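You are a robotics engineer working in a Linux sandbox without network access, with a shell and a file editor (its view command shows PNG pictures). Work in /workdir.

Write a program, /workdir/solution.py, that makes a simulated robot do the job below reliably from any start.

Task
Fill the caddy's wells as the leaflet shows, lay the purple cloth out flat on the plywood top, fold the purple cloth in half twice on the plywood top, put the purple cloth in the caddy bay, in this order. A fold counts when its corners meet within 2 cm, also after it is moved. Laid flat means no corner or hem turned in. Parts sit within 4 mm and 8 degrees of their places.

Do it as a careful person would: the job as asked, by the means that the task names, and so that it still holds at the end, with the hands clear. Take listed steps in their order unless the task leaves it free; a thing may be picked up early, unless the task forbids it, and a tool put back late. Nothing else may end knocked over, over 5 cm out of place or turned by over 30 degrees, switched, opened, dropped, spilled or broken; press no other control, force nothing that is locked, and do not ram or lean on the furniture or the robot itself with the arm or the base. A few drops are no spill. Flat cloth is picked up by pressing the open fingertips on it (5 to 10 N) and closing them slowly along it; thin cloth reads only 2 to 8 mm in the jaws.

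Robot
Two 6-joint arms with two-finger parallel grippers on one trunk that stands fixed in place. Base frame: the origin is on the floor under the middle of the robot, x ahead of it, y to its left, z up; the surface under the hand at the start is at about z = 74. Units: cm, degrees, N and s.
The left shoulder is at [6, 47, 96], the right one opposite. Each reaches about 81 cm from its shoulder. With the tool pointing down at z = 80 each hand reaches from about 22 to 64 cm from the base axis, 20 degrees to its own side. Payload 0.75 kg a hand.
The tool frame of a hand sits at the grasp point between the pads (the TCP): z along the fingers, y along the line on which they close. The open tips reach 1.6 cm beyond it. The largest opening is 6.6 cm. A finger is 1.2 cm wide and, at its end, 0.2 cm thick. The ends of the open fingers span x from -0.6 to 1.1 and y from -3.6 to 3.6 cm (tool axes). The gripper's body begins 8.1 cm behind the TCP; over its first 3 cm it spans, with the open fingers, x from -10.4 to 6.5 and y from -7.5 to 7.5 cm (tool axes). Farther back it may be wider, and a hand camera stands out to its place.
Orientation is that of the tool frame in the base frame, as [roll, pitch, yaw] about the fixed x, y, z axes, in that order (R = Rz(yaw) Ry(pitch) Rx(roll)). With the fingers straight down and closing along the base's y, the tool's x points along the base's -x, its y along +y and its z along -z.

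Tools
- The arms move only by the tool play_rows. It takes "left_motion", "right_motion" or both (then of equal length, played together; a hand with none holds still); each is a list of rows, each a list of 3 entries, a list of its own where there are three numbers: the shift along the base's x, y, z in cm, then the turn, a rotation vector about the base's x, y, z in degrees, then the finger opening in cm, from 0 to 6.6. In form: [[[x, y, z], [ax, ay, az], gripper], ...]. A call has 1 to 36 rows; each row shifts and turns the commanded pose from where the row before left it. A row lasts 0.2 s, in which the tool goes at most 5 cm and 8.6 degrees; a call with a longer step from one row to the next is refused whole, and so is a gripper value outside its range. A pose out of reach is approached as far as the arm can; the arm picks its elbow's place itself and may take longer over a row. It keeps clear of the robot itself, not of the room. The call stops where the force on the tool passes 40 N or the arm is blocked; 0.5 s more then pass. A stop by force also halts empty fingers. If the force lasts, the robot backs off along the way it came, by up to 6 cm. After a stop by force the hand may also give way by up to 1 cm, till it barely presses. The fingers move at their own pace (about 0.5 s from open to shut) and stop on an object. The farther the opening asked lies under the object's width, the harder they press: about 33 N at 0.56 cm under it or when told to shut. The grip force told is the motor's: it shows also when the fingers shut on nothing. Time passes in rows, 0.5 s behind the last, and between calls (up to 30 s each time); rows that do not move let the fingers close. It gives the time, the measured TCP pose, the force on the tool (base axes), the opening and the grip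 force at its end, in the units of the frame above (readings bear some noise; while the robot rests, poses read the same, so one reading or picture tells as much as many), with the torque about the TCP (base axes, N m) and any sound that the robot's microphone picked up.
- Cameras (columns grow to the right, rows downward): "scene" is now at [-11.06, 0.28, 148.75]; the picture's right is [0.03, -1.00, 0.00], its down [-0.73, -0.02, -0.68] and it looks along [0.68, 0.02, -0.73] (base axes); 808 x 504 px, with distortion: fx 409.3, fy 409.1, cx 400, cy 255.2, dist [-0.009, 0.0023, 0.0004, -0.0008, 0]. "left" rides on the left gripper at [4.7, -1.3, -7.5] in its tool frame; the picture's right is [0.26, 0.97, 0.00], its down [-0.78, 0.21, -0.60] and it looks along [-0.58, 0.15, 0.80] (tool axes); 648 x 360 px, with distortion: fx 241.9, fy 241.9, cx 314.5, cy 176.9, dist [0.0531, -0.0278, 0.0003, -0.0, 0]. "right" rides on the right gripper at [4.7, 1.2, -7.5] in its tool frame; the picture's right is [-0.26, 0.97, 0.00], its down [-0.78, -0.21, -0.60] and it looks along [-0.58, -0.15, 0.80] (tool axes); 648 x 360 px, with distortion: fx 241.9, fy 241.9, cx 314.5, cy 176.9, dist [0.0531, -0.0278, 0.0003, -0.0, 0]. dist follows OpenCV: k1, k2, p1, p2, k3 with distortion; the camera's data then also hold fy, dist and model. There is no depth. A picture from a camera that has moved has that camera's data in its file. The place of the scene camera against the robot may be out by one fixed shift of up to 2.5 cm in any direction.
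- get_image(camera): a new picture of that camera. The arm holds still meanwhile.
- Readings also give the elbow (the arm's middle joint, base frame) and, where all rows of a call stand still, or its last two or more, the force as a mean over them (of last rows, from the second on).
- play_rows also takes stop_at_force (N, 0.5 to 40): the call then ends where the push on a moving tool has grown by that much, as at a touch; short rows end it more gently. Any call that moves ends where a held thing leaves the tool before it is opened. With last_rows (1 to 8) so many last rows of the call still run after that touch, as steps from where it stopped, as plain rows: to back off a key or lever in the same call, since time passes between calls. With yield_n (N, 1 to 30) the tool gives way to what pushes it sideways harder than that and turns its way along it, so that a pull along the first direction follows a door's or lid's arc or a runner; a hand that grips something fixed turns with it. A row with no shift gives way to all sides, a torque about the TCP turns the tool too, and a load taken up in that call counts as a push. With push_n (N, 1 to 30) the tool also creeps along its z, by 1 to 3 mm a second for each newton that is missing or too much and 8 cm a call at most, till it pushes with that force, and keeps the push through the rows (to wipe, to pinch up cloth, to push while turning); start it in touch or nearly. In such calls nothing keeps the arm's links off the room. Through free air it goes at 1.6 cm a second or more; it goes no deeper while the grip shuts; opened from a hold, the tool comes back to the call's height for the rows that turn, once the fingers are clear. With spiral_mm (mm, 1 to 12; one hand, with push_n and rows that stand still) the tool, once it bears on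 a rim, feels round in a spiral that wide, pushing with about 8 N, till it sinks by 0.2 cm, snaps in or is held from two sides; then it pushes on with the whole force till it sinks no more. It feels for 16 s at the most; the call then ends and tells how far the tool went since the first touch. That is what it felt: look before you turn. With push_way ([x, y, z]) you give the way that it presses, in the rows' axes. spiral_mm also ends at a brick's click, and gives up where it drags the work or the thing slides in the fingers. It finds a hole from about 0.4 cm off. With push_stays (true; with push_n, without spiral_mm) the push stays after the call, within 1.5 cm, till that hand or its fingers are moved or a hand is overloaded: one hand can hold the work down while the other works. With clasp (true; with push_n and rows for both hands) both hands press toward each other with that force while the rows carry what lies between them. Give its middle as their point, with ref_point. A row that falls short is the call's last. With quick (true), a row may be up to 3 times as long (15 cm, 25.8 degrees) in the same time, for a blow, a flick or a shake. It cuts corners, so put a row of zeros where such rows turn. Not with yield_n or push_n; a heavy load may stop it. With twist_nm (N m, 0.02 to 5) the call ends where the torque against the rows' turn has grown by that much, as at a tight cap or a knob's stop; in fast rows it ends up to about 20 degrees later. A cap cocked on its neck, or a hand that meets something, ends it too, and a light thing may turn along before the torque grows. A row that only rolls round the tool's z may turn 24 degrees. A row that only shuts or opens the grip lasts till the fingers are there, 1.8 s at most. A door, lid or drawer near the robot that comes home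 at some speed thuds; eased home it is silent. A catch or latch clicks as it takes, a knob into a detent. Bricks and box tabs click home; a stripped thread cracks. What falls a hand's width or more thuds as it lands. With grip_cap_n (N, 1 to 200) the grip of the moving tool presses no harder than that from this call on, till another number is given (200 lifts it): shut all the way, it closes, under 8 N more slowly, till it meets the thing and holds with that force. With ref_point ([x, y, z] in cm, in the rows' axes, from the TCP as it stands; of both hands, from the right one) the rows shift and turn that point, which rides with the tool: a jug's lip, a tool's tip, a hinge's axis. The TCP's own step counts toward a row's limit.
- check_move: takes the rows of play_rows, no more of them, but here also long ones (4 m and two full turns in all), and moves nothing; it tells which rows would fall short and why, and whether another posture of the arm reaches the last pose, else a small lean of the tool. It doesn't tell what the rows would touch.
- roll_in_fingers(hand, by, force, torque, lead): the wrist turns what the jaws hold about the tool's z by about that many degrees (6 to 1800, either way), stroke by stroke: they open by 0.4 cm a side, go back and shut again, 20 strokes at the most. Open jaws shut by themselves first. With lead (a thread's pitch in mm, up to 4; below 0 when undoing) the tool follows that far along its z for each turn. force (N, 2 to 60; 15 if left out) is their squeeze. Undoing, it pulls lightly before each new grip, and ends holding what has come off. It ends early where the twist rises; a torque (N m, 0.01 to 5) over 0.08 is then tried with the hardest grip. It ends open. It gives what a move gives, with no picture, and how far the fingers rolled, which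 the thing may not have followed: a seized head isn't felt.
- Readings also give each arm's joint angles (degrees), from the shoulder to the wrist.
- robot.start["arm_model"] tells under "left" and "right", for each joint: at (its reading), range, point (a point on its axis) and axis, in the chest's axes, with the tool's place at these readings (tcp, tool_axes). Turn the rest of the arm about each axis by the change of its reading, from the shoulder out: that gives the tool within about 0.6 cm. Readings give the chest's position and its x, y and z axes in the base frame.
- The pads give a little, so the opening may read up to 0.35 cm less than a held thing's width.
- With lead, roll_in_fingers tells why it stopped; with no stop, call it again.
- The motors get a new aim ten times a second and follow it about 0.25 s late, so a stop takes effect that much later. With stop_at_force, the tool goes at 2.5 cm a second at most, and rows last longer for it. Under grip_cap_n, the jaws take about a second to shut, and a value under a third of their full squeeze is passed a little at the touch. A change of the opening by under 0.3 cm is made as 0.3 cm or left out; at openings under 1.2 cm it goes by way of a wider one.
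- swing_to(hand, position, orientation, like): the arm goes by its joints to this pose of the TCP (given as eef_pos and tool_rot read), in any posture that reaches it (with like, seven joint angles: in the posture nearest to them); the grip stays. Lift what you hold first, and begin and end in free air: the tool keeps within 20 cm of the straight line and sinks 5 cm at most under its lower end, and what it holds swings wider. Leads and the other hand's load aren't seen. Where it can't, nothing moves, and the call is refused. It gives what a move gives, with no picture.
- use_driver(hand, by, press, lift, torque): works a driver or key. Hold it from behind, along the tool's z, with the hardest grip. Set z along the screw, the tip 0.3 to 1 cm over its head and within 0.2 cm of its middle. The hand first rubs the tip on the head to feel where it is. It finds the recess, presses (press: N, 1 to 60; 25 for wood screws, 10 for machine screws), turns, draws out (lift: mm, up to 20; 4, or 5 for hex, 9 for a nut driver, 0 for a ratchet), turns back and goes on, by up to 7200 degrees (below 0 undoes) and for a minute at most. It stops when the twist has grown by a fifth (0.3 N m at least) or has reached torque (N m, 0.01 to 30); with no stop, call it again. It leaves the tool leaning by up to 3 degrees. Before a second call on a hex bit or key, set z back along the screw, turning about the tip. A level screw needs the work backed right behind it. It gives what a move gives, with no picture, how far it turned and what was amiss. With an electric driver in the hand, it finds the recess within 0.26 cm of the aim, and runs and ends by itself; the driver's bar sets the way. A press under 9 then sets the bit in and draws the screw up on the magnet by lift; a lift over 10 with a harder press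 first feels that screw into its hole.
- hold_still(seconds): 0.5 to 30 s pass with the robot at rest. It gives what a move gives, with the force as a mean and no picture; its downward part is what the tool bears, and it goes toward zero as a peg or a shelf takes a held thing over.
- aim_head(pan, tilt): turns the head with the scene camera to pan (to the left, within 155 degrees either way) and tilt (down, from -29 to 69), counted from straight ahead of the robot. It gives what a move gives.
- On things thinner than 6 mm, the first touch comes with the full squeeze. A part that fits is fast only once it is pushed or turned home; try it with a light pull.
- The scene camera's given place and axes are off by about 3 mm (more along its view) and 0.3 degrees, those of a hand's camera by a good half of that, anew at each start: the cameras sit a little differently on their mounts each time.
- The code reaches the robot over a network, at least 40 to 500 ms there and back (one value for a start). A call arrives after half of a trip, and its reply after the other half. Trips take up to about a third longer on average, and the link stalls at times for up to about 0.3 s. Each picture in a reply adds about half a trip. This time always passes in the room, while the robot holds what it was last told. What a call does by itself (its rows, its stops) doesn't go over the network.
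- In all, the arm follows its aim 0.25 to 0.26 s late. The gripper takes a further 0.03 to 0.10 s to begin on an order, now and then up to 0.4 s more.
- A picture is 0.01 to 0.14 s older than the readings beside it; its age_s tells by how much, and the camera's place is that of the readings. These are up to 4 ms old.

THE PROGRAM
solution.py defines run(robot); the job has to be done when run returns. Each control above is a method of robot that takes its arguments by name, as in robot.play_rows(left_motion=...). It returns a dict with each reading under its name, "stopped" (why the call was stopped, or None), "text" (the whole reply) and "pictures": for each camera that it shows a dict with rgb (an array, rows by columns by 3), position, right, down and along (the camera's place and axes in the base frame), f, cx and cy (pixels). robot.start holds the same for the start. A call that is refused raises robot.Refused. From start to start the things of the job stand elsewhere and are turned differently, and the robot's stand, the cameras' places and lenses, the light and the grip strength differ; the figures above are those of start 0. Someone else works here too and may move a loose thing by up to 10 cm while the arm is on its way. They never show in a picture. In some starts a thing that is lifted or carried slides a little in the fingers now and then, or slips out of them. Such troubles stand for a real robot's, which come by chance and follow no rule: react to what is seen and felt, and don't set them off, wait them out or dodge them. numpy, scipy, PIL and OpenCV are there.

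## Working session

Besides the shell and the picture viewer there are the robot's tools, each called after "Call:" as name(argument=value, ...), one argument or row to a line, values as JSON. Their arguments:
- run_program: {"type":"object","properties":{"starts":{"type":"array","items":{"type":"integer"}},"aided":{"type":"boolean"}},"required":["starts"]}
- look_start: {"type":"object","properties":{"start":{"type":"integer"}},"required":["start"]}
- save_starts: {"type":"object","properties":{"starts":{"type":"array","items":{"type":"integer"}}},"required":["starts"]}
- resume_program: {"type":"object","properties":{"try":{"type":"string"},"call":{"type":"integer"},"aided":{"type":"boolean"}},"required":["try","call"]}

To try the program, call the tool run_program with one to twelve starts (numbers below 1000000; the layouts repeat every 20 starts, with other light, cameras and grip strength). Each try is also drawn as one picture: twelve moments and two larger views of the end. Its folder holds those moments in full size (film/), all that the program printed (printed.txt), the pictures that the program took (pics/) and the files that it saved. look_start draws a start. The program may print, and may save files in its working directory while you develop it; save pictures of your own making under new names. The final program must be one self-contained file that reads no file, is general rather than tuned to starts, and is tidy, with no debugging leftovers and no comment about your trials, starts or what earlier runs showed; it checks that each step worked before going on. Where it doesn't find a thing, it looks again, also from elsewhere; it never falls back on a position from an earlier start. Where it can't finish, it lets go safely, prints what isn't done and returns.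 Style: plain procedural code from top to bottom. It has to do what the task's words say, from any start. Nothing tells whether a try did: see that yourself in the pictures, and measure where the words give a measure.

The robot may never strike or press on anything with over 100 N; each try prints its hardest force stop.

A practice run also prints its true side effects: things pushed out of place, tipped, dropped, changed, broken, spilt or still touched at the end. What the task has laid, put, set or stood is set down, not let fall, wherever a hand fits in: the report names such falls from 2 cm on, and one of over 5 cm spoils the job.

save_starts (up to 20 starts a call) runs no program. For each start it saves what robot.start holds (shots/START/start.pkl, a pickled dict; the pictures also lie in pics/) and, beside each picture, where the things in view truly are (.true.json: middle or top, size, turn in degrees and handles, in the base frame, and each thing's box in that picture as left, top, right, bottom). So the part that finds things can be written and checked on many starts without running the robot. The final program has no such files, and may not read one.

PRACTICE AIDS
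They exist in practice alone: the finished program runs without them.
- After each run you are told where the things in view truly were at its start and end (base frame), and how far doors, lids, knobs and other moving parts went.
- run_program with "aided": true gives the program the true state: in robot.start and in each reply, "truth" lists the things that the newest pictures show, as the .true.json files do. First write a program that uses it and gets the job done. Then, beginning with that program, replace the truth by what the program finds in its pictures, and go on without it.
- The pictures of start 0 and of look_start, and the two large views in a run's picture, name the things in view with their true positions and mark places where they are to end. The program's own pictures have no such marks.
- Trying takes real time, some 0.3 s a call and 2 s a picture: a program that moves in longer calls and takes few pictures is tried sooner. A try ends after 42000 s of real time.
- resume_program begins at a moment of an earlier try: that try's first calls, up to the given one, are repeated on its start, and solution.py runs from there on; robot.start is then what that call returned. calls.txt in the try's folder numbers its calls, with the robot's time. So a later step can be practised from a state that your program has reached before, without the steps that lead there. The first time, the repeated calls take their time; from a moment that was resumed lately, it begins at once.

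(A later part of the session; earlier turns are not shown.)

```bash
cd /workdir && cat src/base.py src/camera.py src/colours.py src/room.py src/motion.py
```

```text
import functools
import math

import cv2
import numpy as np
from scipy import ndimage
from scipy.optimize import least_squares
from scipy.spatial.transform import Rotation

# ---------------------------------------------------------------- geometry

TOOL_DOWN = np.diag([-1.0, 1.0, -1.0])
MIRROR = np.diag([1.0, -1.0, 1.0])
UP = np.array([0.0, 0.0, 1.0])


def rot_x(deg):
    c, s = math.cos(math.radians(deg)), math.sin(math.radians(deg))
    return np.array([[1, 0, 0], [0, c, -s], [0, s, c]])


def rot_y(deg):
    c, s = math.cos(math.radians(deg)), math.sin(math.radians(deg))
    return np.array([[c, 0, s], [0, 1, 0], [-s, 0, c]])


def rot_z(deg):
    c, s = math.cos(math.radians(deg)), math.sin(math.radians(deg))
    return np.array([[c, -s, 0], [s, c, 0], [0, 0, 1]])


def rot_vec(deg):
    """Rotation matrix of a rotation vector given in degrees."""
    return cv2.Rodrigues(np.radians(np.asarray(deg, float)))[0]


def vec_rot(matrix):
    """Rotation vector, in degrees, of a rotation matrix."""
    return Rotation.from_matrix(matrix).as_rotvec(degrees=True)


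def tool_rot(azimuth, tilt=0.0):
    """Tool orientation: fingers down, leaning by tilt toward azimuth, closing across it."""
    return rot_z(azimuth) @ rot_y(-tilt) @ TOOL_DOWN


def wrap(deg, period=360.0):
    return (deg + period / 2) % period - period / 2


def heading(vector):
    return math.degrees(math.atan2(vector[1], vector[0]))


def direction(deg):
    return np.array([math.cos(math.radians(deg)), math.sin(math.radians(deg))])


def unit(vector):
    vector = np.asarray(vector, float)
    return vector / max(np.linalg.norm(vector), 1e-9)


def at_height(xy, z):
    return np.array([xy[0], xy[1], z], float)


def turned(points, deg):
    return np.asarray(points, float) @ rot_z(deg)[:2, :2].T


def box_corners(middle, yaw, size):
    return middle + turned(np.array([[1, 1], [-1, 1], [-1, -1], [1, -1]]) * np.asarray(size) / 2, yaw)


def lattice(*ranges):
    """All combinations of the given coordinates, one point to a row."""
    return np.stack(np.meshgrid(*ranges, indexing="ij"), -1).reshape(-1, len(ranges)).astype(float)


def box_distance(points, low, high):
    """Signed distance from points to the box between two corners."""
    gaps = np.maximum(np.subtract(low, points), np.subtract(points, high))
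    return np.linalg.norm(np.maximum(gaps, 0), axis=-1) + np.minimum(gaps.max(-1), 0)


# -------------------------------------------------------------- kinematics

SHOULDER = {"left": np.array([6.0, 47.0, 96.0]), "right": np.array([6.0, -47.0, 96.0])}
UPPER_ARM, FOREARM, HAND_LENGTH, ELBOW_OFFSET = 30.594, 30.0, 20.0, 11.31
JOINT_LOW = np.array([-100.0, -70.0, 33.0, -115.0, 14.0, -168.0])
JOINT_HIGH = np.array([100.0, 66.0, 165.0, 115.0, 120.0, 168.0])
TOOL_IN_WRIST = np.array([[0.0, 0.0, 1.0], [0.0, 1.0, 0.0], [-1.0, 0.0, 0.0]])


def arm_points(hand, q):
    """Elbow, wrist, TCP and tool orientation for the six joint angles."""
    waist = rot_z(q[0])
    elbow = waist @ rot_y(q[1] + ELBOW_OFFSET)[:, 2] * UPPER_ARM
    forearm = waist @ rot_y(q[1] + q[2] - 90)
    wrist = elbow + forearm[:, 0] * FOREARM
    rot = forearm @ rot_x(q[3]) @ rot_y(q[4]) @ rot_x(q[5]) @ TOOL_IN_WRIST
    points = np.array([elbow, wrist, wrist + rot[:, 2] * HAND_LENGTH])
    if hand == "left":
        points, rot = points @ MIRROR, MIRROR @ rot @ MIRROR
    return points + SHOULDER[hand], rot


def forward(hand, q):
    points, rot = arm_points(hand, q)
    return points[2], rot


def inverse(hand, pos, rot):
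    """Joint angles of the elbow-up, wrist-bent-down posture; out of reach, the arm comes out straight."""
    wrist = pos - rot[:, 2] * HAND_LENGTH - SHOULDER[hand]
    if hand == "left":
        wrist, rot = MIRROR @ wrist, MIRROR @ rot @ MIRROR
    reach = math.sqrt(wrist @ wrist)
    waist = heading(wrist)
    rise = math.degrees(math.asin(wrist[2] / reach))
    reach = min(max(reach, 2.0), UPPER_ARM + FOREARM - 1e-6)
    at_shoulder = math.degrees(math.acos((UPPER_ARM ** 2 + reach ** 2 - FOREARM ** 2) / (2 * UPPER_ARM * reach)))
    at_wrist = math.degrees(math.acos((FOREARM ** 2 + reach ** 2 - UPPER_ARM ** 2) / (2 * FOREARM * reach)))
    shoulder = 90 - rise - at_shoulder - ELBOW_OFFSET
    dip = at_wrist - rise
    m = (rot_z(waist) @ rot_y(dip)).T @ rot @ TOOL_IN_WRIST.T
    return np.array([waist, shoulder, dip + 90 - shoulder,
                     math.degrees(math.atan2(m[1, 0], -m[2, 0])),
                     math.degrees(math.acos(min(1.0, max(-1.0, m[0, 0])))),
                     math.degrees(math.atan2(m[0, 1], m[0, 2]))])


def reading(reply, hand):
    """TCP position and orientation as the motors read them."""
    rot = Rotation.from_euler("xyz", reply[hand + "_tool_rot"], degrees=True).as_matrix()
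    return np.array(reply[hand + "_eef_pos"], float), rot


def joint_margin(q):
    """Degrees left to the nearest bound of the joints' comfortable range."""
    return float(min(np.min(q - JOINT_LOW), np.min(JOINT_HIGH - q)))


# An arm's errors: six joint zeros, shift and lean of its foot, three link lengths, shift and turn of its camera.
ERROR_SPREAD = np.array([0.9, 0.5, 0.5, 2.5, 2.5, 2.5, 1.5, 1.5, 0.5, 0.35, 0.35,
                         0.15, 0.15, 0.12, 0.1, 0.1, 0.1, 0.15, 0.15, 0.15])


def true_pose(hand, errors, q):
    """Where the tool truly is when the motors read the joint angles q."""
    (elbow, wrist, tcp), rot = arm_points(hand, q + errors[:6])
    foot = SHOULDER[hand]
    tcp = tcp + errors[11] * (elbow - foot) / UPPER_ARM + errors[12] * (wrist - elbow) / FOREARM + errors[13] * rot[:, 2]
    lean = rot_x(errors[9]) @ rot_y(errors[10])
    return foot + lean @ (tcp - foot) + errors[6:9], lean @ rot


def joints_for(hand, errors, pos, rot):
    """The joint readings at which the tool truly has this pose."""
    lean = rot_x(errors[9]) @ rot_y(errors[10])
    rot = lean.T @ rot
    pos = SHOULDER[hand] + lean.T @ (pos - errors[6:9] - SHOULDER[hand]) - errors[13] * rot[:, 2]
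    (elbow, wrist, _), _ = arm_points(hand, inverse(hand, pos, rot))
    pos = pos - errors[11] * (elbow - SHOULDER[hand]) / UPPER_ARM - errors[12] * (wrist - elbow) / FOREARM
    return inverse(hand, pos, rot) - errors[:6]


def true_camera(hand, errors, q, mount):
    """True place and axes of the hand's camera."""
    pos, rot = true_pose(hand, errors, q)
    return pos + rot @ (mount[0] + errors[14:17]), mount[1] @ (rot @ rot_vec(errors[17:20])).T


def fit_errors(hand, errors, mount, sightings):
    """The arm's errors that best explain where its camera was found to be."""
    def misses(values):
        parts = [values / ERROR_SPREAD]
        for q, pos, axes, weight in sightings:
            cam_pos, cam_axes = true_camera(hand, values, q, mount)
            turn = np.degrees(cv2.Rodrigues(cam_axes.T @ axes)[0].ravel())
            parts.append(weight @ np.r_[cam_pos - pos, turn])
        return np.concatenate(parts)

    for _ in range(3):
        now = misses(errors)
        slopes = np.stack([(misses(errors + 1e-4 * e) - now) / 1e-4 for e in np.eye(len(errors))], 1)
        errors = errors - np.linalg.lstsq(slopes, now, rcond=None)[0]
    return errors, np.linalg.norm(misses(errors)[len(errors):].reshape(-1, 6), axis=1)


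# ----------------------------------------------------------------- cameras

def camera_of(picture):
    """The picture with its camera's place and axes as arrays."""
    axes = np.array([picture["right"], picture["down"], picture["along"]], float)
    u, _, vt = np.linalg.svd(axes)
    return {"rgb": picture["rgb"], "pos": np.array(picture["position"], float), "axes": u @ vt,
            "f": np.array([picture["f"], picture.get("fy", picture["f"])], float),
            "centre": np.array([picture["cx"], picture["cy"]], float),
            "dist": np.array(picture.get("dist", np.zeros(5)), float)}


def distort(cam, x, y):
    k1, k2, p1, p2, k3 = cam["dist"]
    r2 = np.minimum(x * x + y * y, 2.6)
    gain = 1 + r2 * (k1 + r2 * (k2 + r2 * k3))
    return (x * gain + 2 * p1 * x * y + p2 * (r2 + 2 * x * x),
            y * gain + p1 * (r2 + 2 * y * y) + 2 * p2 * x * y)


def project(cam, points):
    local = (np.asarray(points, float) - cam["pos"]) @ cam["axes"].T
    depth = np.maximum(local[..., 2], 0.3)
    return np.stack(distort(cam, local[..., 0] / depth, local[..., 1] / depth), -1) * cam["f"] + cam["centre"]


def rays(cam, pixels):
    seen = (np.asarray(pixels, float) - cam["centre"]) / cam["f"]
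    x, y = seen[..., 0], seen[..., 1]
    for _ in range(8):
        dx, dy = distort(cam, x, y)
        x, y = x + seen[..., 0] - dx, y + seen[..., 1] - dy
    return np.stack([x, y, np.ones_like(x)], -1) @ cam["axes"]


def on_plane(cam, pixels, z):
    """Where the pixels' rays meet the level plane at height z."""
    way = rays(cam, pixels)
    return cam["pos"] + way * ((z - cam["pos"][2]) / np.minimum(way[..., 2], -1e-3))[..., None]


def sample(image, pixels):
    pixels = np.asarray(pixels, np.float32)
    flat = pixels.reshape(-1, 2)
    padded = np.zeros((-(-len(flat) // 1024) * 1024, 2), np.float32)
    padded[:len(flat)] = flat
    values = cv2.remap(image, padded.reshape(-1, 1024, 2), None, cv2.INTER_LINEAR, borderMode=cv2.BORDER_REPLICATE)
    return values.reshape((-1,) + image.shape[2:])[:len(flat)].reshape(pixels.shape[:-1] + image.shape[2:])


def in_picture(cam, pixels, margin=2):
    rows, cols = cam["rgb"].shape[:2]
    u, v = pixels[..., 0], pixels[..., 1]
    return (u >= margin) & (u <= cols - 1 - margin) & (v >= margin) & (v <= rows - 1 - margin)


def moved(cam, change):
    """The camera shifted (cm) and turned about its own place (degrees)."""
    return dict(cam, pos=cam["pos"] + change[:3], axes=cam["axes"] @ rot_vec(change[3:]).T)


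FINGER_SHAPES = ([(0.0, -0.2, 1.75), (1.3, -0.2, 1.75), (0.0, 0.3, 1.75), (1.3, 0.3, 1.75), (2.5, 0.2, -4.0),
                  (2.5, 2.2, -4.0), (-0.5, -0.1, -4.0), (-0.5, 2.2, -4.0)],
                 [(2.5, 0.2, -3.9), (2.5, 2.6, -3.9), (-0.5, -0.1, -3.9), (-0.5, 2.6, -3.9), (3.1, 0.2, -4.9),
                  (3.1, 2.8, -4.9), (2.9, 0.2, -6.3), (2.9, 2.8, -6.3), (-1.5, -0.1, -7.5), (-1.5, 2.8, -7.5)])


def blot(mask, cam, corners, grow=0):
    """Mark in mask what the convex body with these corners covers."""
    corners = np.asarray(corners, float)
    depth = (corners - cam["pos"]) @ cam["axes"][2]
    if depth.max() < 0.3:
        return
    hull = cv2.convexHull(np.clip(project(cam, corners), -3000, 3000).round().astype(np.int32))
    cv2.fillConvexPoly(mask, hull, 1)
    if grow:
        cv2.polylines(mask, [hull], True, 1, 2 * grow)


def finger_mask(cam, pos, rot, opening):
    mask = np.zeros(cam["rgb"].shape[:2], np.uint8)
    for side in (-1, 1):
        for shape in FINGER_SHAPES:
            corners = (np.array(shape) + [0, opening / 2, 0]) * [1, side, 1]
            blot(mask, cam, pos + corners @ rot.T, 3)
    return mask


def visible(cam, pixels):
    """Which pixels lie in the picture and are not hidden."""
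    seen = in_picture(cam, pixels, 3)
    if "hidden" in cam:
        u, v = np.where(seen[..., None], pixels, 0).round().astype(int).T
        seen &= cam["hidden"][v, u].T == 0
    return seen


def edge_pixels(cam, edges):
    """Pixels of model edge points, and their normals in the picture."""
    pixels = project(cam, edges[:, :3])
    along = project(cam, edges[:, :3] + 0.02 * edges[:, 3:6]) - pixels
    normal = np.stack([along[:, 1], -along[:, 0]], 1) / np.maximum(np.linalg.norm(along, axis=1), 1e-9)[:, None]
    outward = project(cam, edges[:, :3] + 0.02 * edges[:, 6:9]) - pixels
    return pixels, normal * np.sign(np.sum(normal * outward, 1))[:, None]


def profiles(image, pixels, normals, reach):
    """The image's values across each edge point, in half-pixel steps, averaged a little along the edge."""
    steps = np.arange(-reach - 1, reach + 1.01, 0.5)
    line = pixels[:, None] + normals[:, None] * steps[:, None]
    side = normals[:, None, ::-1] * [1, -1]
    return steps[2:-2], sum(sample(image, line + k * side) for k in (-1, 0, 1)) / 3


def best_peak(steps, strength):
    """Place and height of the strongest inner peak of each row, nearer peaks preferred."""
    inner = strength[:, 1:-1]
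    peaks = np.where((inner >= strength[:, :-2]) & (inner >= strength[:, 2:]), inner, 0)
    best = np.argmax(peaks * (1 - 0.5 * (steps[1:-1] / steps[-1]) ** 2), 1)
    rows = np.arange(len(best))
    before, top, after = strength[rows, best], strength[rows, best + 1], strength[rows, best + 2]
    fine = np.clip(0.5 * (after - before) / np.maximum(2 * top - before - after, 1e-6), -0.5, 0.5)
    return steps[best + 1] + 0.5 * fine, peaks[rows, best]


def solve_edges(pixels_of, values, goal, normals, weights, information, middle, scale):
    """Robust Gauss-Newton: bring the model's pixels onto the found edges, under a Gaussian prior."""
    for _ in range(3):
        now = pixels_of(values)
        miss = np.sum((goal - now) * normals, 1)
        slopes = np.stack([np.sum((pixels_of(values + 1e-3 * e) - now) * normals, 1) / 1e-3
                           for e in np.eye(len(values))], 1)
        trust = weights / (1 + (miss / scale) ** 2) ** 2
        gained = slopes.T @ (slopes * trust[:, None])
        values = values + np.linalg.solve(gained + information,
                                          slopes.T @ (trust * miss) + information @ (middle - values))
    return values, gained, miss


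# ----------------------------------------------------------------- colours

# Tints are red and blue against green, as logarithms, counted from grey; a hue is the tint's direction.
WOOD_TINT = np.array([0.17, -0.30], np.float32)
WOOD, DARK, GREY, PALE, UNSEEN, PURPLE = range(6)
HUES = {"blue": (100, 157, 0.3), "teal": (157, 199, 0.3), "green": (199, 255, 0.3),
        "tin": (255, 292, 0.6), "orange": (292, 327, 0.6), "red": (327, 380, 0.5)}
COLOUR = {name: PURPLE + 1 + k for k, name in enumerate(HUES)}


def tints(cam, neutral):
    rgb = cv2.GaussianBlur(cam["rgb"].astype(np.float32), (0, 0), 0.7) + 4
    return np.log(rgb[..., [0, 2]] / rgb[..., 1:2]) - neutral


def grey_of(cam):
    return cv2.GaussianBlur(cam["rgb"].astype(np.float32).mean(2), (0, 0), 0.6)


def light_of(cam, points):
    """The camera's colour cast and the top's brightness, read from the wood at these points; None if too few show it."""
    pixels = project(cam, points)
    pixels = pixels[visible(cam, pixels) & ((points - cam["pos"]) @ cam["axes"][2] > 3)]
    if len(pixels) < 60:
        return None
    values, levels = sample(tints(cam, WOOD_TINT), pixels), sample(grey_of(cam), pixels)
    near = (np.linalg.norm(values, axis=1) < 0.28) & (levels > 0.6 * np.percentile(levels, 80))
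    return (np.median(values[near], 0), float(np.median(levels[near]))) if near.sum() >= 40 else None


def colour_classes(cam):
    """Each pixel as wood, dark, grey, pale, purple, or the colour of one of the parts."""
    cast, level = cam["light"]
    tint, brightness = tints(cam, cast), grey_of(cam) / level
< truncated lines 365-494 >
...ATFORM) - 0.5)
    for name, (pos, rot) in part_poses(job, without).items():
        middle = pos + rot[:, 2] * PARTS[name][-1][2] / 2
        near = np.sum((points - middle.astype(np.float32)) ** 2, -1) < 10.0 ** 2
        least[near] = np.minimum(least[near], part_distance(name, pos, rot, points[near]))
    return np.minimum(least, 4.0)


def ground_clearance(job, points):
    return np.minimum(points[..., 2] - job["table"], caddy_distance(job, points))


# A finger at several depths along the tool's z: the span of its x, and its thickness.
FINGER_SECTIONS = [(1.6, 0.1, 1.1, 0.25), (0.6, -0.3, 1.3, 0.55), (-0.5, -0.6, 1.5, 0.9), (-1.7, -0.6, 1.8, 1.3),
                   (-3.0, -0.6, 2.1, 1.75), (-4.5, -0.6, 2.7, 2.3), (-6.3, -1.2, 2.9, 2.7)]
BODY_POINTS = np.vstack([
    lattice([-3, 0, 3], np.linspace(-7.5, 7.5, 9), [-8.1]), lattice([-3, 3], [-7.5, -4, 4, 7.5], [-11]),
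    lattice([-3.5, 3.5], [-3.5, 0, 3.5], [-15, -20]),
    *[lattice([x], [-2.6, 0, 2.6], [z]) for x, z in ((3.7, -7.6), (5.6, -6.4), (6.6, -8.3), (6.0, -10.5))],
    *[lattice([x], [-2.8, 0, 2.8], [z]) for x, z in ((-5.5, -9), (-8, -8.5), (-10.4, -9.3), (-13, -11), (-16, -12.5), (-16, -15))]])


@functools.lru_cache(maxsize=64)
def hand_points(opening):
    """Points on the hand's surface, in the tool's axes."""
    finger = np.vstack([lattice(np.linspace(low, high, 3), [opening / 2, opening / 2 + thickness], [z])
                        for z, low, high, thickness in FINGER_SECTIONS])
    return np.vstack([finger, finger * [1, -1, 1], BODY_POINTS])


# ------------------------------------------------------------------ moving

HANDS = ("left", "right")
PARK = {"left": np.array([28.0, 58.0, 106.0]), "right": np.array([28.0, -62.0, 106.0])}
FULL_OPEN, LONGEST_REACH = 6.6, 59.6
TIP = np.array([0.65, 0.0, 1.55])


def take_readings(job, reply):
    for hand in HANDS:
        pos, rot = reading(reply, hand)
        job[hand].update(read=(pos, rot), q=inverse(hand, pos, rot), opening=reply[hand + "_opening"],
                         force=np.array(reply[hand + "_contact_force"], float))
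    job["time"] = reply["t"]


def new_job(robot):
    job = {"robot": robot, "table": 74.0, "light": {}, "loose": {}, "seated": set(), "leaflet": None}
    for hand in HANDS:
        pos, rot = reading(robot.start, hand)
        cam = camera_of(robot.start["pictures"][hand])
        job[hand] = {"grip": FULL_OPEN, "errors": np.zeros(len(ERROR_SPREAD)), "sightings": [],
                     "mount": (rot.T @ (cam["pos"] - pos), cam["axes"] @ rot)}
    take_readings(job, robot.start)
    for hand in HANDS:
        forget_command(job, hand)
    return job


def tool_pose(job, hand):
    return true_pose(hand, job[hand]["errors"], job[hand]["q"])


def aimed_pose(job, hand):
    return true_pose(hand, job[hand]["errors"], inverse(hand, *job[hand]["aim"]))


def joints_at(job, hand, pos, rot):
    return joints_for(hand, job[hand]["errors"], np.asarray(pos, float), rot)


def joint_lead(q, slack):
    """How far beyond q the joints must be told to go, against their load and their friction; slack is the way each last turned."""
    dip, roll, bend = np.radians([q[1] + q[2] - 90, q[3], q[4]])
    on_elbow = 1.2 * np.cos(dip) + 0.23 * (np.cos(dip) * np.cos(bend) - np.sin(dip) * np.sin(bend) * np.cos(roll))
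    on_shoulder = 0.68 * math.sin(math.radians(q[1] + ELBOW_OFFSET)) + on_elbow / 3
    return slack * [0.12, 0.12 + 0.72 * abs(on_shoulder), 0.32, 0.1, 0.15, 0.15] - [0, 1.3 * on_shoulder, 0.39 * on_elbow, 0, 0, 0]


def forget_command(job, hand):
    """Take the arm to be told to stay where it is, as it is after a stop."""
    arm, slack = job[hand], np.array([0.0, 1, 1, 0, 0, 0])
    arm.update(aim=arm["read"], slack=slack, lead=joint_lead(arm["q"], slack))


def led_rows(arm, hand, rows, moving):
    """The rows to send so that the arm follows the given ones, each with the arm's state after it.

    A move gets one more row in front, which takes up the joints' friction."""
    aims = [arm["aim"]]
    for shift, turn, _ in rows:
        aims.append((aims[-1][0] + shift, rot_vec(turn) @ aims[-1][1]))
    joints = np.array([inverse(hand, *aim) for aim in aims])
    steps = [(k + 1, joints[k + 1] - joints[k], row[2]) for k, row in enumerate(rows)]
    slack, lead = arm["slack"], arm["lead"]
    command = forward(hand, joints[0] + lead)
    sent = []
    for k, turning, grip in [(0, *steps[0][1:])] * moving + steps:
        slack = np.clip(slack + turning / 0.05, -1, 1)
        lacking = (joint_lead(joints[k], slack) - lead) * moving
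        for share in (1.0, 0.6, 0.3, 0.0):
            pos, rot = forward(hand, joints[k] + lead + share * lacking)
            shift, turn = pos - command[0], vec_rot(rot @ command[1].T)
            excess = max(np.linalg.norm(shift) / 4.97, np.linalg.norm(turn) / 8.55, 1.0)
            if excess == 1.0:
                break
        lead, command = lead + share * lacking, (pos, rot)
        sent.append(([(shift / excess).round(4).tolist(), (turn / excess).round(4).tolist(), float(grip)],
                     {"aim": aims[k], "slack": slack, "lead": lead, "grip": grip}))
    return sent


def play_together(job, motions, **options):
    """Play rows on one or both hands and keep track of where they are aimed. Gives why it stopped early, or None."""
    moving = any(np.any(shift) or np.any(turn) for rows in motions.values() for shift, turn, _ in rows)
    sent = {hand: led_rows(job[hand], hand, rows, moving) for hand, rows in motions.items()}
    for first in range(0, len(next(iter(sent.values()))), 36):
        chunks = {hand: steps[first:first + 36] for hand, steps in sent.items()}
        reply = job["robot"].play_rows(**options, **{hand + "_motion": [row for row, _ in steps] for hand, steps in chunks.items()})
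        take_readings(job, reply)
        job["text"] = reply["text"]  # DEV
        stopped = reply["stopped"] or ("out of reach" if "out of reach" in reply["text"] else None)
        for hand, steps in chunks.items():
            arm = job[hand]
            arm.update(steps[-1][1])
            if "push_n" in options:
                arm["aim"] = (at_height(arm["aim"][0], arm["read"][0][2]), arm["aim"][1])
            if stopped or np.linalg.norm(arm["aim"][0] - arm["read"][0]) > 6.0:
                if not stopped: note("ASTRAY", hand, arm["aim"][0], arm["read"][0])  # DEV
                forget_command(job, hand)
        if stopped:
            note("STOPPED", list(motions), stopped[:90], [(tool_pose(job, h)[0].round(1), job[h]["force"]) for h in motions])
            return stopped
    return None


def play(job, hand, rows, **options):
    return play_together(job, {hand: rows}, **options)


def still_rows(grip, count):
    return [(np.zeros(3), np.zeros(3), grip)] * count


def leg_poses(hand, start_q, goal_q, count):
    """Poses along a straight line of the TCP, the tool turning as the joints would, kept within the arm's reach."""
    start, goal = forward(hand, start_q)[0], forward(hand, goal_q)[0]
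    poses = []
    for share in np.arange(1, count + 1) / count:
        rot = forward(hand, start_q + (goal_q - start_q) * share)[1]
        pos = start + (goal - start) * share
        wrist = pos - rot[:, 2] * HAND_LENGTH - SHOULDER[hand]
        poses.append((pos - unit(wrist) * max(0.0, np.linalg.norm(wrist) - LONGEST_REACH), rot))
    return poses


def leg_rows(hand, aim, goal_q, count, grip):
    poses = [aim] + leg_poses(hand, inverse(hand, *aim), goal_q, count)
    return [(b[0] - a[0], vec_rot(b[1] @ a[1].T), grip) for a, b in zip(poses, poses[1:])], poses[-1]


def move_together(job, paths, grips=None, step=4.0, turn=7.5, rest=0, **options):
    """Take one or both tools through lists of true poses, leg by leg, with at most step cm and turn degrees a row."""
    grips = {hand: job[hand]["grip"] for hand in paths} | (grips or {})
    aims = {hand: job[hand]["aim"] for hand in paths}
    motions = {hand: [] for hand in paths}
    for goals in zip(*paths.values()):
        joints = {hand: joints_at(job, hand, *goal) for hand, goal in zip(paths, goals)}
        count = 1
        while True:
            legs = {hand: leg_rows(hand, aims[hand], joints[hand], count, grips[hand]) for hand in paths}
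            excess = max(max(np.linalg.norm(shift) / step, np.linalg.norm(swing) / turn)
                         for rows, _ in legs.values() for shift, swing, _ in rows)
            if excess <= 1.0 or count > 200:
                break
            count = max(count + 1, int(count * excess))
        for hand, (rows, aim) in legs.items():
            motions[hand] += rows
            aims[hand] = aim
    return play_together(job, {hand: rows + still_rows(grips[hand], rest) for hand, rows in motions.items()}, **options)


def move(job, hand, poses, grip=None, **options):
    return move_together(job, {hand: poses}, None if grip is None else {hand: grip}, **options)


def set_grip(job, hand, grip, rows=2, **options):
    return play(job, hand, still_rows(grip, rows), **options)


def resync(job, hands, gain=1.0):
    """Count further moves from where the resting hands have got to, which takes out their lag."""
    for hand in hands:
        (pos, rot), (read_pos, read_rot) = job[hand]["aim"], job[hand]["read"]
        job[hand]["aim"] = (pos + gain * (read_pos - pos), rot_vec(gain * vec_rot(read_rot @ rot.T)) @ rot)


def arrive(job, poses, tolerance, tries=3, **options):
    """Bring the hands to these poses, correcting until they are within tolerance of them in the level."""
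    for _ in range(tries):
        stopped = move_together(job, {hand: [pose] for hand, pose in poses.items()}, rest=2, **options)
        miss = max(np.linalg.norm((tool_pose(job, hand)[0] - pose[0])[:2]) for hand, pose in poses.items())
        note("arrive", [(tool_pose(job, hand)[0] - pose[0]).round(2).tolist() for hand, pose in poses.items()])
        resync(job, poses, 0.8)
        if miss < tolerance or stopped:
            break
    return miss


def raised(pose, height):
    return pose[0] + height * UP, pose[1]


def backed(pose, distance):
    return pose[0] - distance * pose[1][:, 2], pose[1]


def run_up(job, hand, pose, onward):
    """A pose short of this one, from which every joint arrives turning the way that it will go on."""
    q = joints_at(job, hand, *pose)
    way = joints_at(job, hand, *onward) - q
    return true_pose(hand, job[hand]["errors"], q - np.where(way > -0.05, 1, -1) * np.maximum(np.abs(way), 0.4))


def withdraw(job, hand, poses, step=2.5):
    """Take the hand out into free air, and make sure that it has got there."""
    move(job, hand, poses, step=step, rest=2)
    short = np.linalg.norm(aimed_pose(job, hand)[0] - tool_pose(job, hand)[0])
    note("withdrawn", tool_pose(job, hand)[0] - aimed_pose(job, hand)[0])
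    resync(job, [hand])
    if short > 0.6:
        move(job, hand, poses[-1:], rest=1)


def joint_path(job, hand, start, goal):
    """Poses from start to goal along which every joint turns evenly."""
    first, last = joints_at(job, hand, *start), joints_at(job, hand, *goal)
    probes = [forward(hand, first + (last - first) * share) for share in np.linspace(0, 1, 9)]
    count = max(max(np.linalg.norm(b[0] - a[0]) / 4.2, np.linalg.norm(vec_rot(b[1] @ a[1].T)) / 7.6)
                for a, b in zip(probes, probes[1:])) * 8
    shares = np.linspace(0, 1, int(count) + 2)[1:]
    return [true_pose(hand, job[hand]["errors"], first + (last - first) * share) for share in shares]


def path_clearance(job, poses, points, without=None):
    placed = np.array([pos + points @ rot.T for pos, rot in poses])
    return np.minimum(clearance(job, placed, without), ground_clearance(job, placed)).min(1)


def path_margin(job, poses, points, without):
    """By how much a path keeps its distance from things: 2 cm, or less near its ends if they lie nearer."""
    poses = poses[:1] + [pose for a, b in zip(poses, poses[1:]) for pose in (((a[0] + b[0]) / 2, a[1]), b)]
    room = path_clearance(job, poses, points, without)
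    places = np.array([pos for pos, _ in poses])
    wanted = [room[end] + 0.15 * np.linalg.norm(places - places[end], axis=1) for end in (0, -1)]
    return np.min(room + 0.15 - np.minimum(np.minimum(*wanted), 2.0))


def cross_to(job, hand, goal, grip=None, load=None, rest=0):
    """Take the hand to goal through free air, round or over what is in the way; load is a held part and its pose."""
    points = hand_points(job[hand]["opening"] if load else FULL_OPEN)
    if load:
        points = np.vstack([points] + [load[1] + piece_corners(piece) @ load[2].T for piece in PARTS[load[0]]])
    start = aimed_pose(job, hand)
    halfway = true_pose(hand, job[hand]["errors"], (joints_at(job, hand, *start) + joints_at(job, hand, *goal)) / 2)
    best = (-np.inf,)
    for back, up, ends in ((0, 0, 0), (0, 2, 0), (0, 3, 2), (5, 3, 0), (4, 8, 4), (10, 4, 0), (10, 10, 7), (16, 8, 3)):
        middle = (np.maximum(halfway[0] + [-back, 0, up], [24, -np.inf, 0]), halfway[1])
        stops = [start] + [raised(start, ends)] * (ends > 0) + [middle] * (up > 0) + [raised(goal, ends)] * (ends > 0) + [goal]
        poses = [pose for a, b in zip(stops, stops[1:]) for pose in joint_path(job, hand, a, b)]
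        margin = path_margin(job, [start] + poses, points, load and load[0]) - 0.01 * (back + up + ends)
        best = max(best, (margin, poses), key=lambda choice: choice[0])
        if margin > -0.05:
            break
    if up: note("cross", hand, back, up, best[0])  # DEV
    return move(job, hand, best[1], grip, step=4.8, turn=8.3, rest=rest)


def park(job, hand):
    pose = aimed_pose(job, hand)
    if pose[0][2] < job["table"] + 12:
        move(job, hand, [backed(pose, 3), raised(backed(pose, 6), job["table"] + 8 - pose[0][2])])
    cross_to(job, hand, (PARK[hand], tool_rot(0)))


def hand_look(job, hand):
    """A new picture from the hand's camera, placed by what is known of the arm's errors."""
    arm = job[hand]
    cam = camera_of(job["robot"].get_image(camera=hand)["pictures"][hand])
    rot = cam["axes"].T @ arm["mount"][1]
    pos = cam["pos"] - rot @ arm["mount"][0]
    arm.update(read=(pos, rot), q=inverse(hand, pos, rot))
    cam.update(hidden=finger_mask(cam, pos, rot, arm["opening"]), q=arm["q"], hand=hand, light=job["light"].get(hand))
    return placed_camera(job, cam)


def placed_camera(job, cam):
    arm = job[cam["hand"]]
    pos, axes = true_camera(cam["hand"], arm["errors"], cam["q"], arm["mount"])
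    return dict(cam, pos=pos, axes=axes)


def scene_look(job):
    cam = camera_of(job["robot"].get_image(camera="scene")["pictures"]["scene"])
    return dict(moved(cam, job["scene_error"]), light=job["light"].get("scene"))


def viewing_pose(job, hand, target, distance, rot):
    """The tool pose at which the hand's camera sees target clear of the fingers."""
    eye = job[hand]["mount"][0]
    return np.asarray(target, float) - rot @ (unit([-0.3, -0.08 * eye[1], 0.95]) * distance + eye), rot
```

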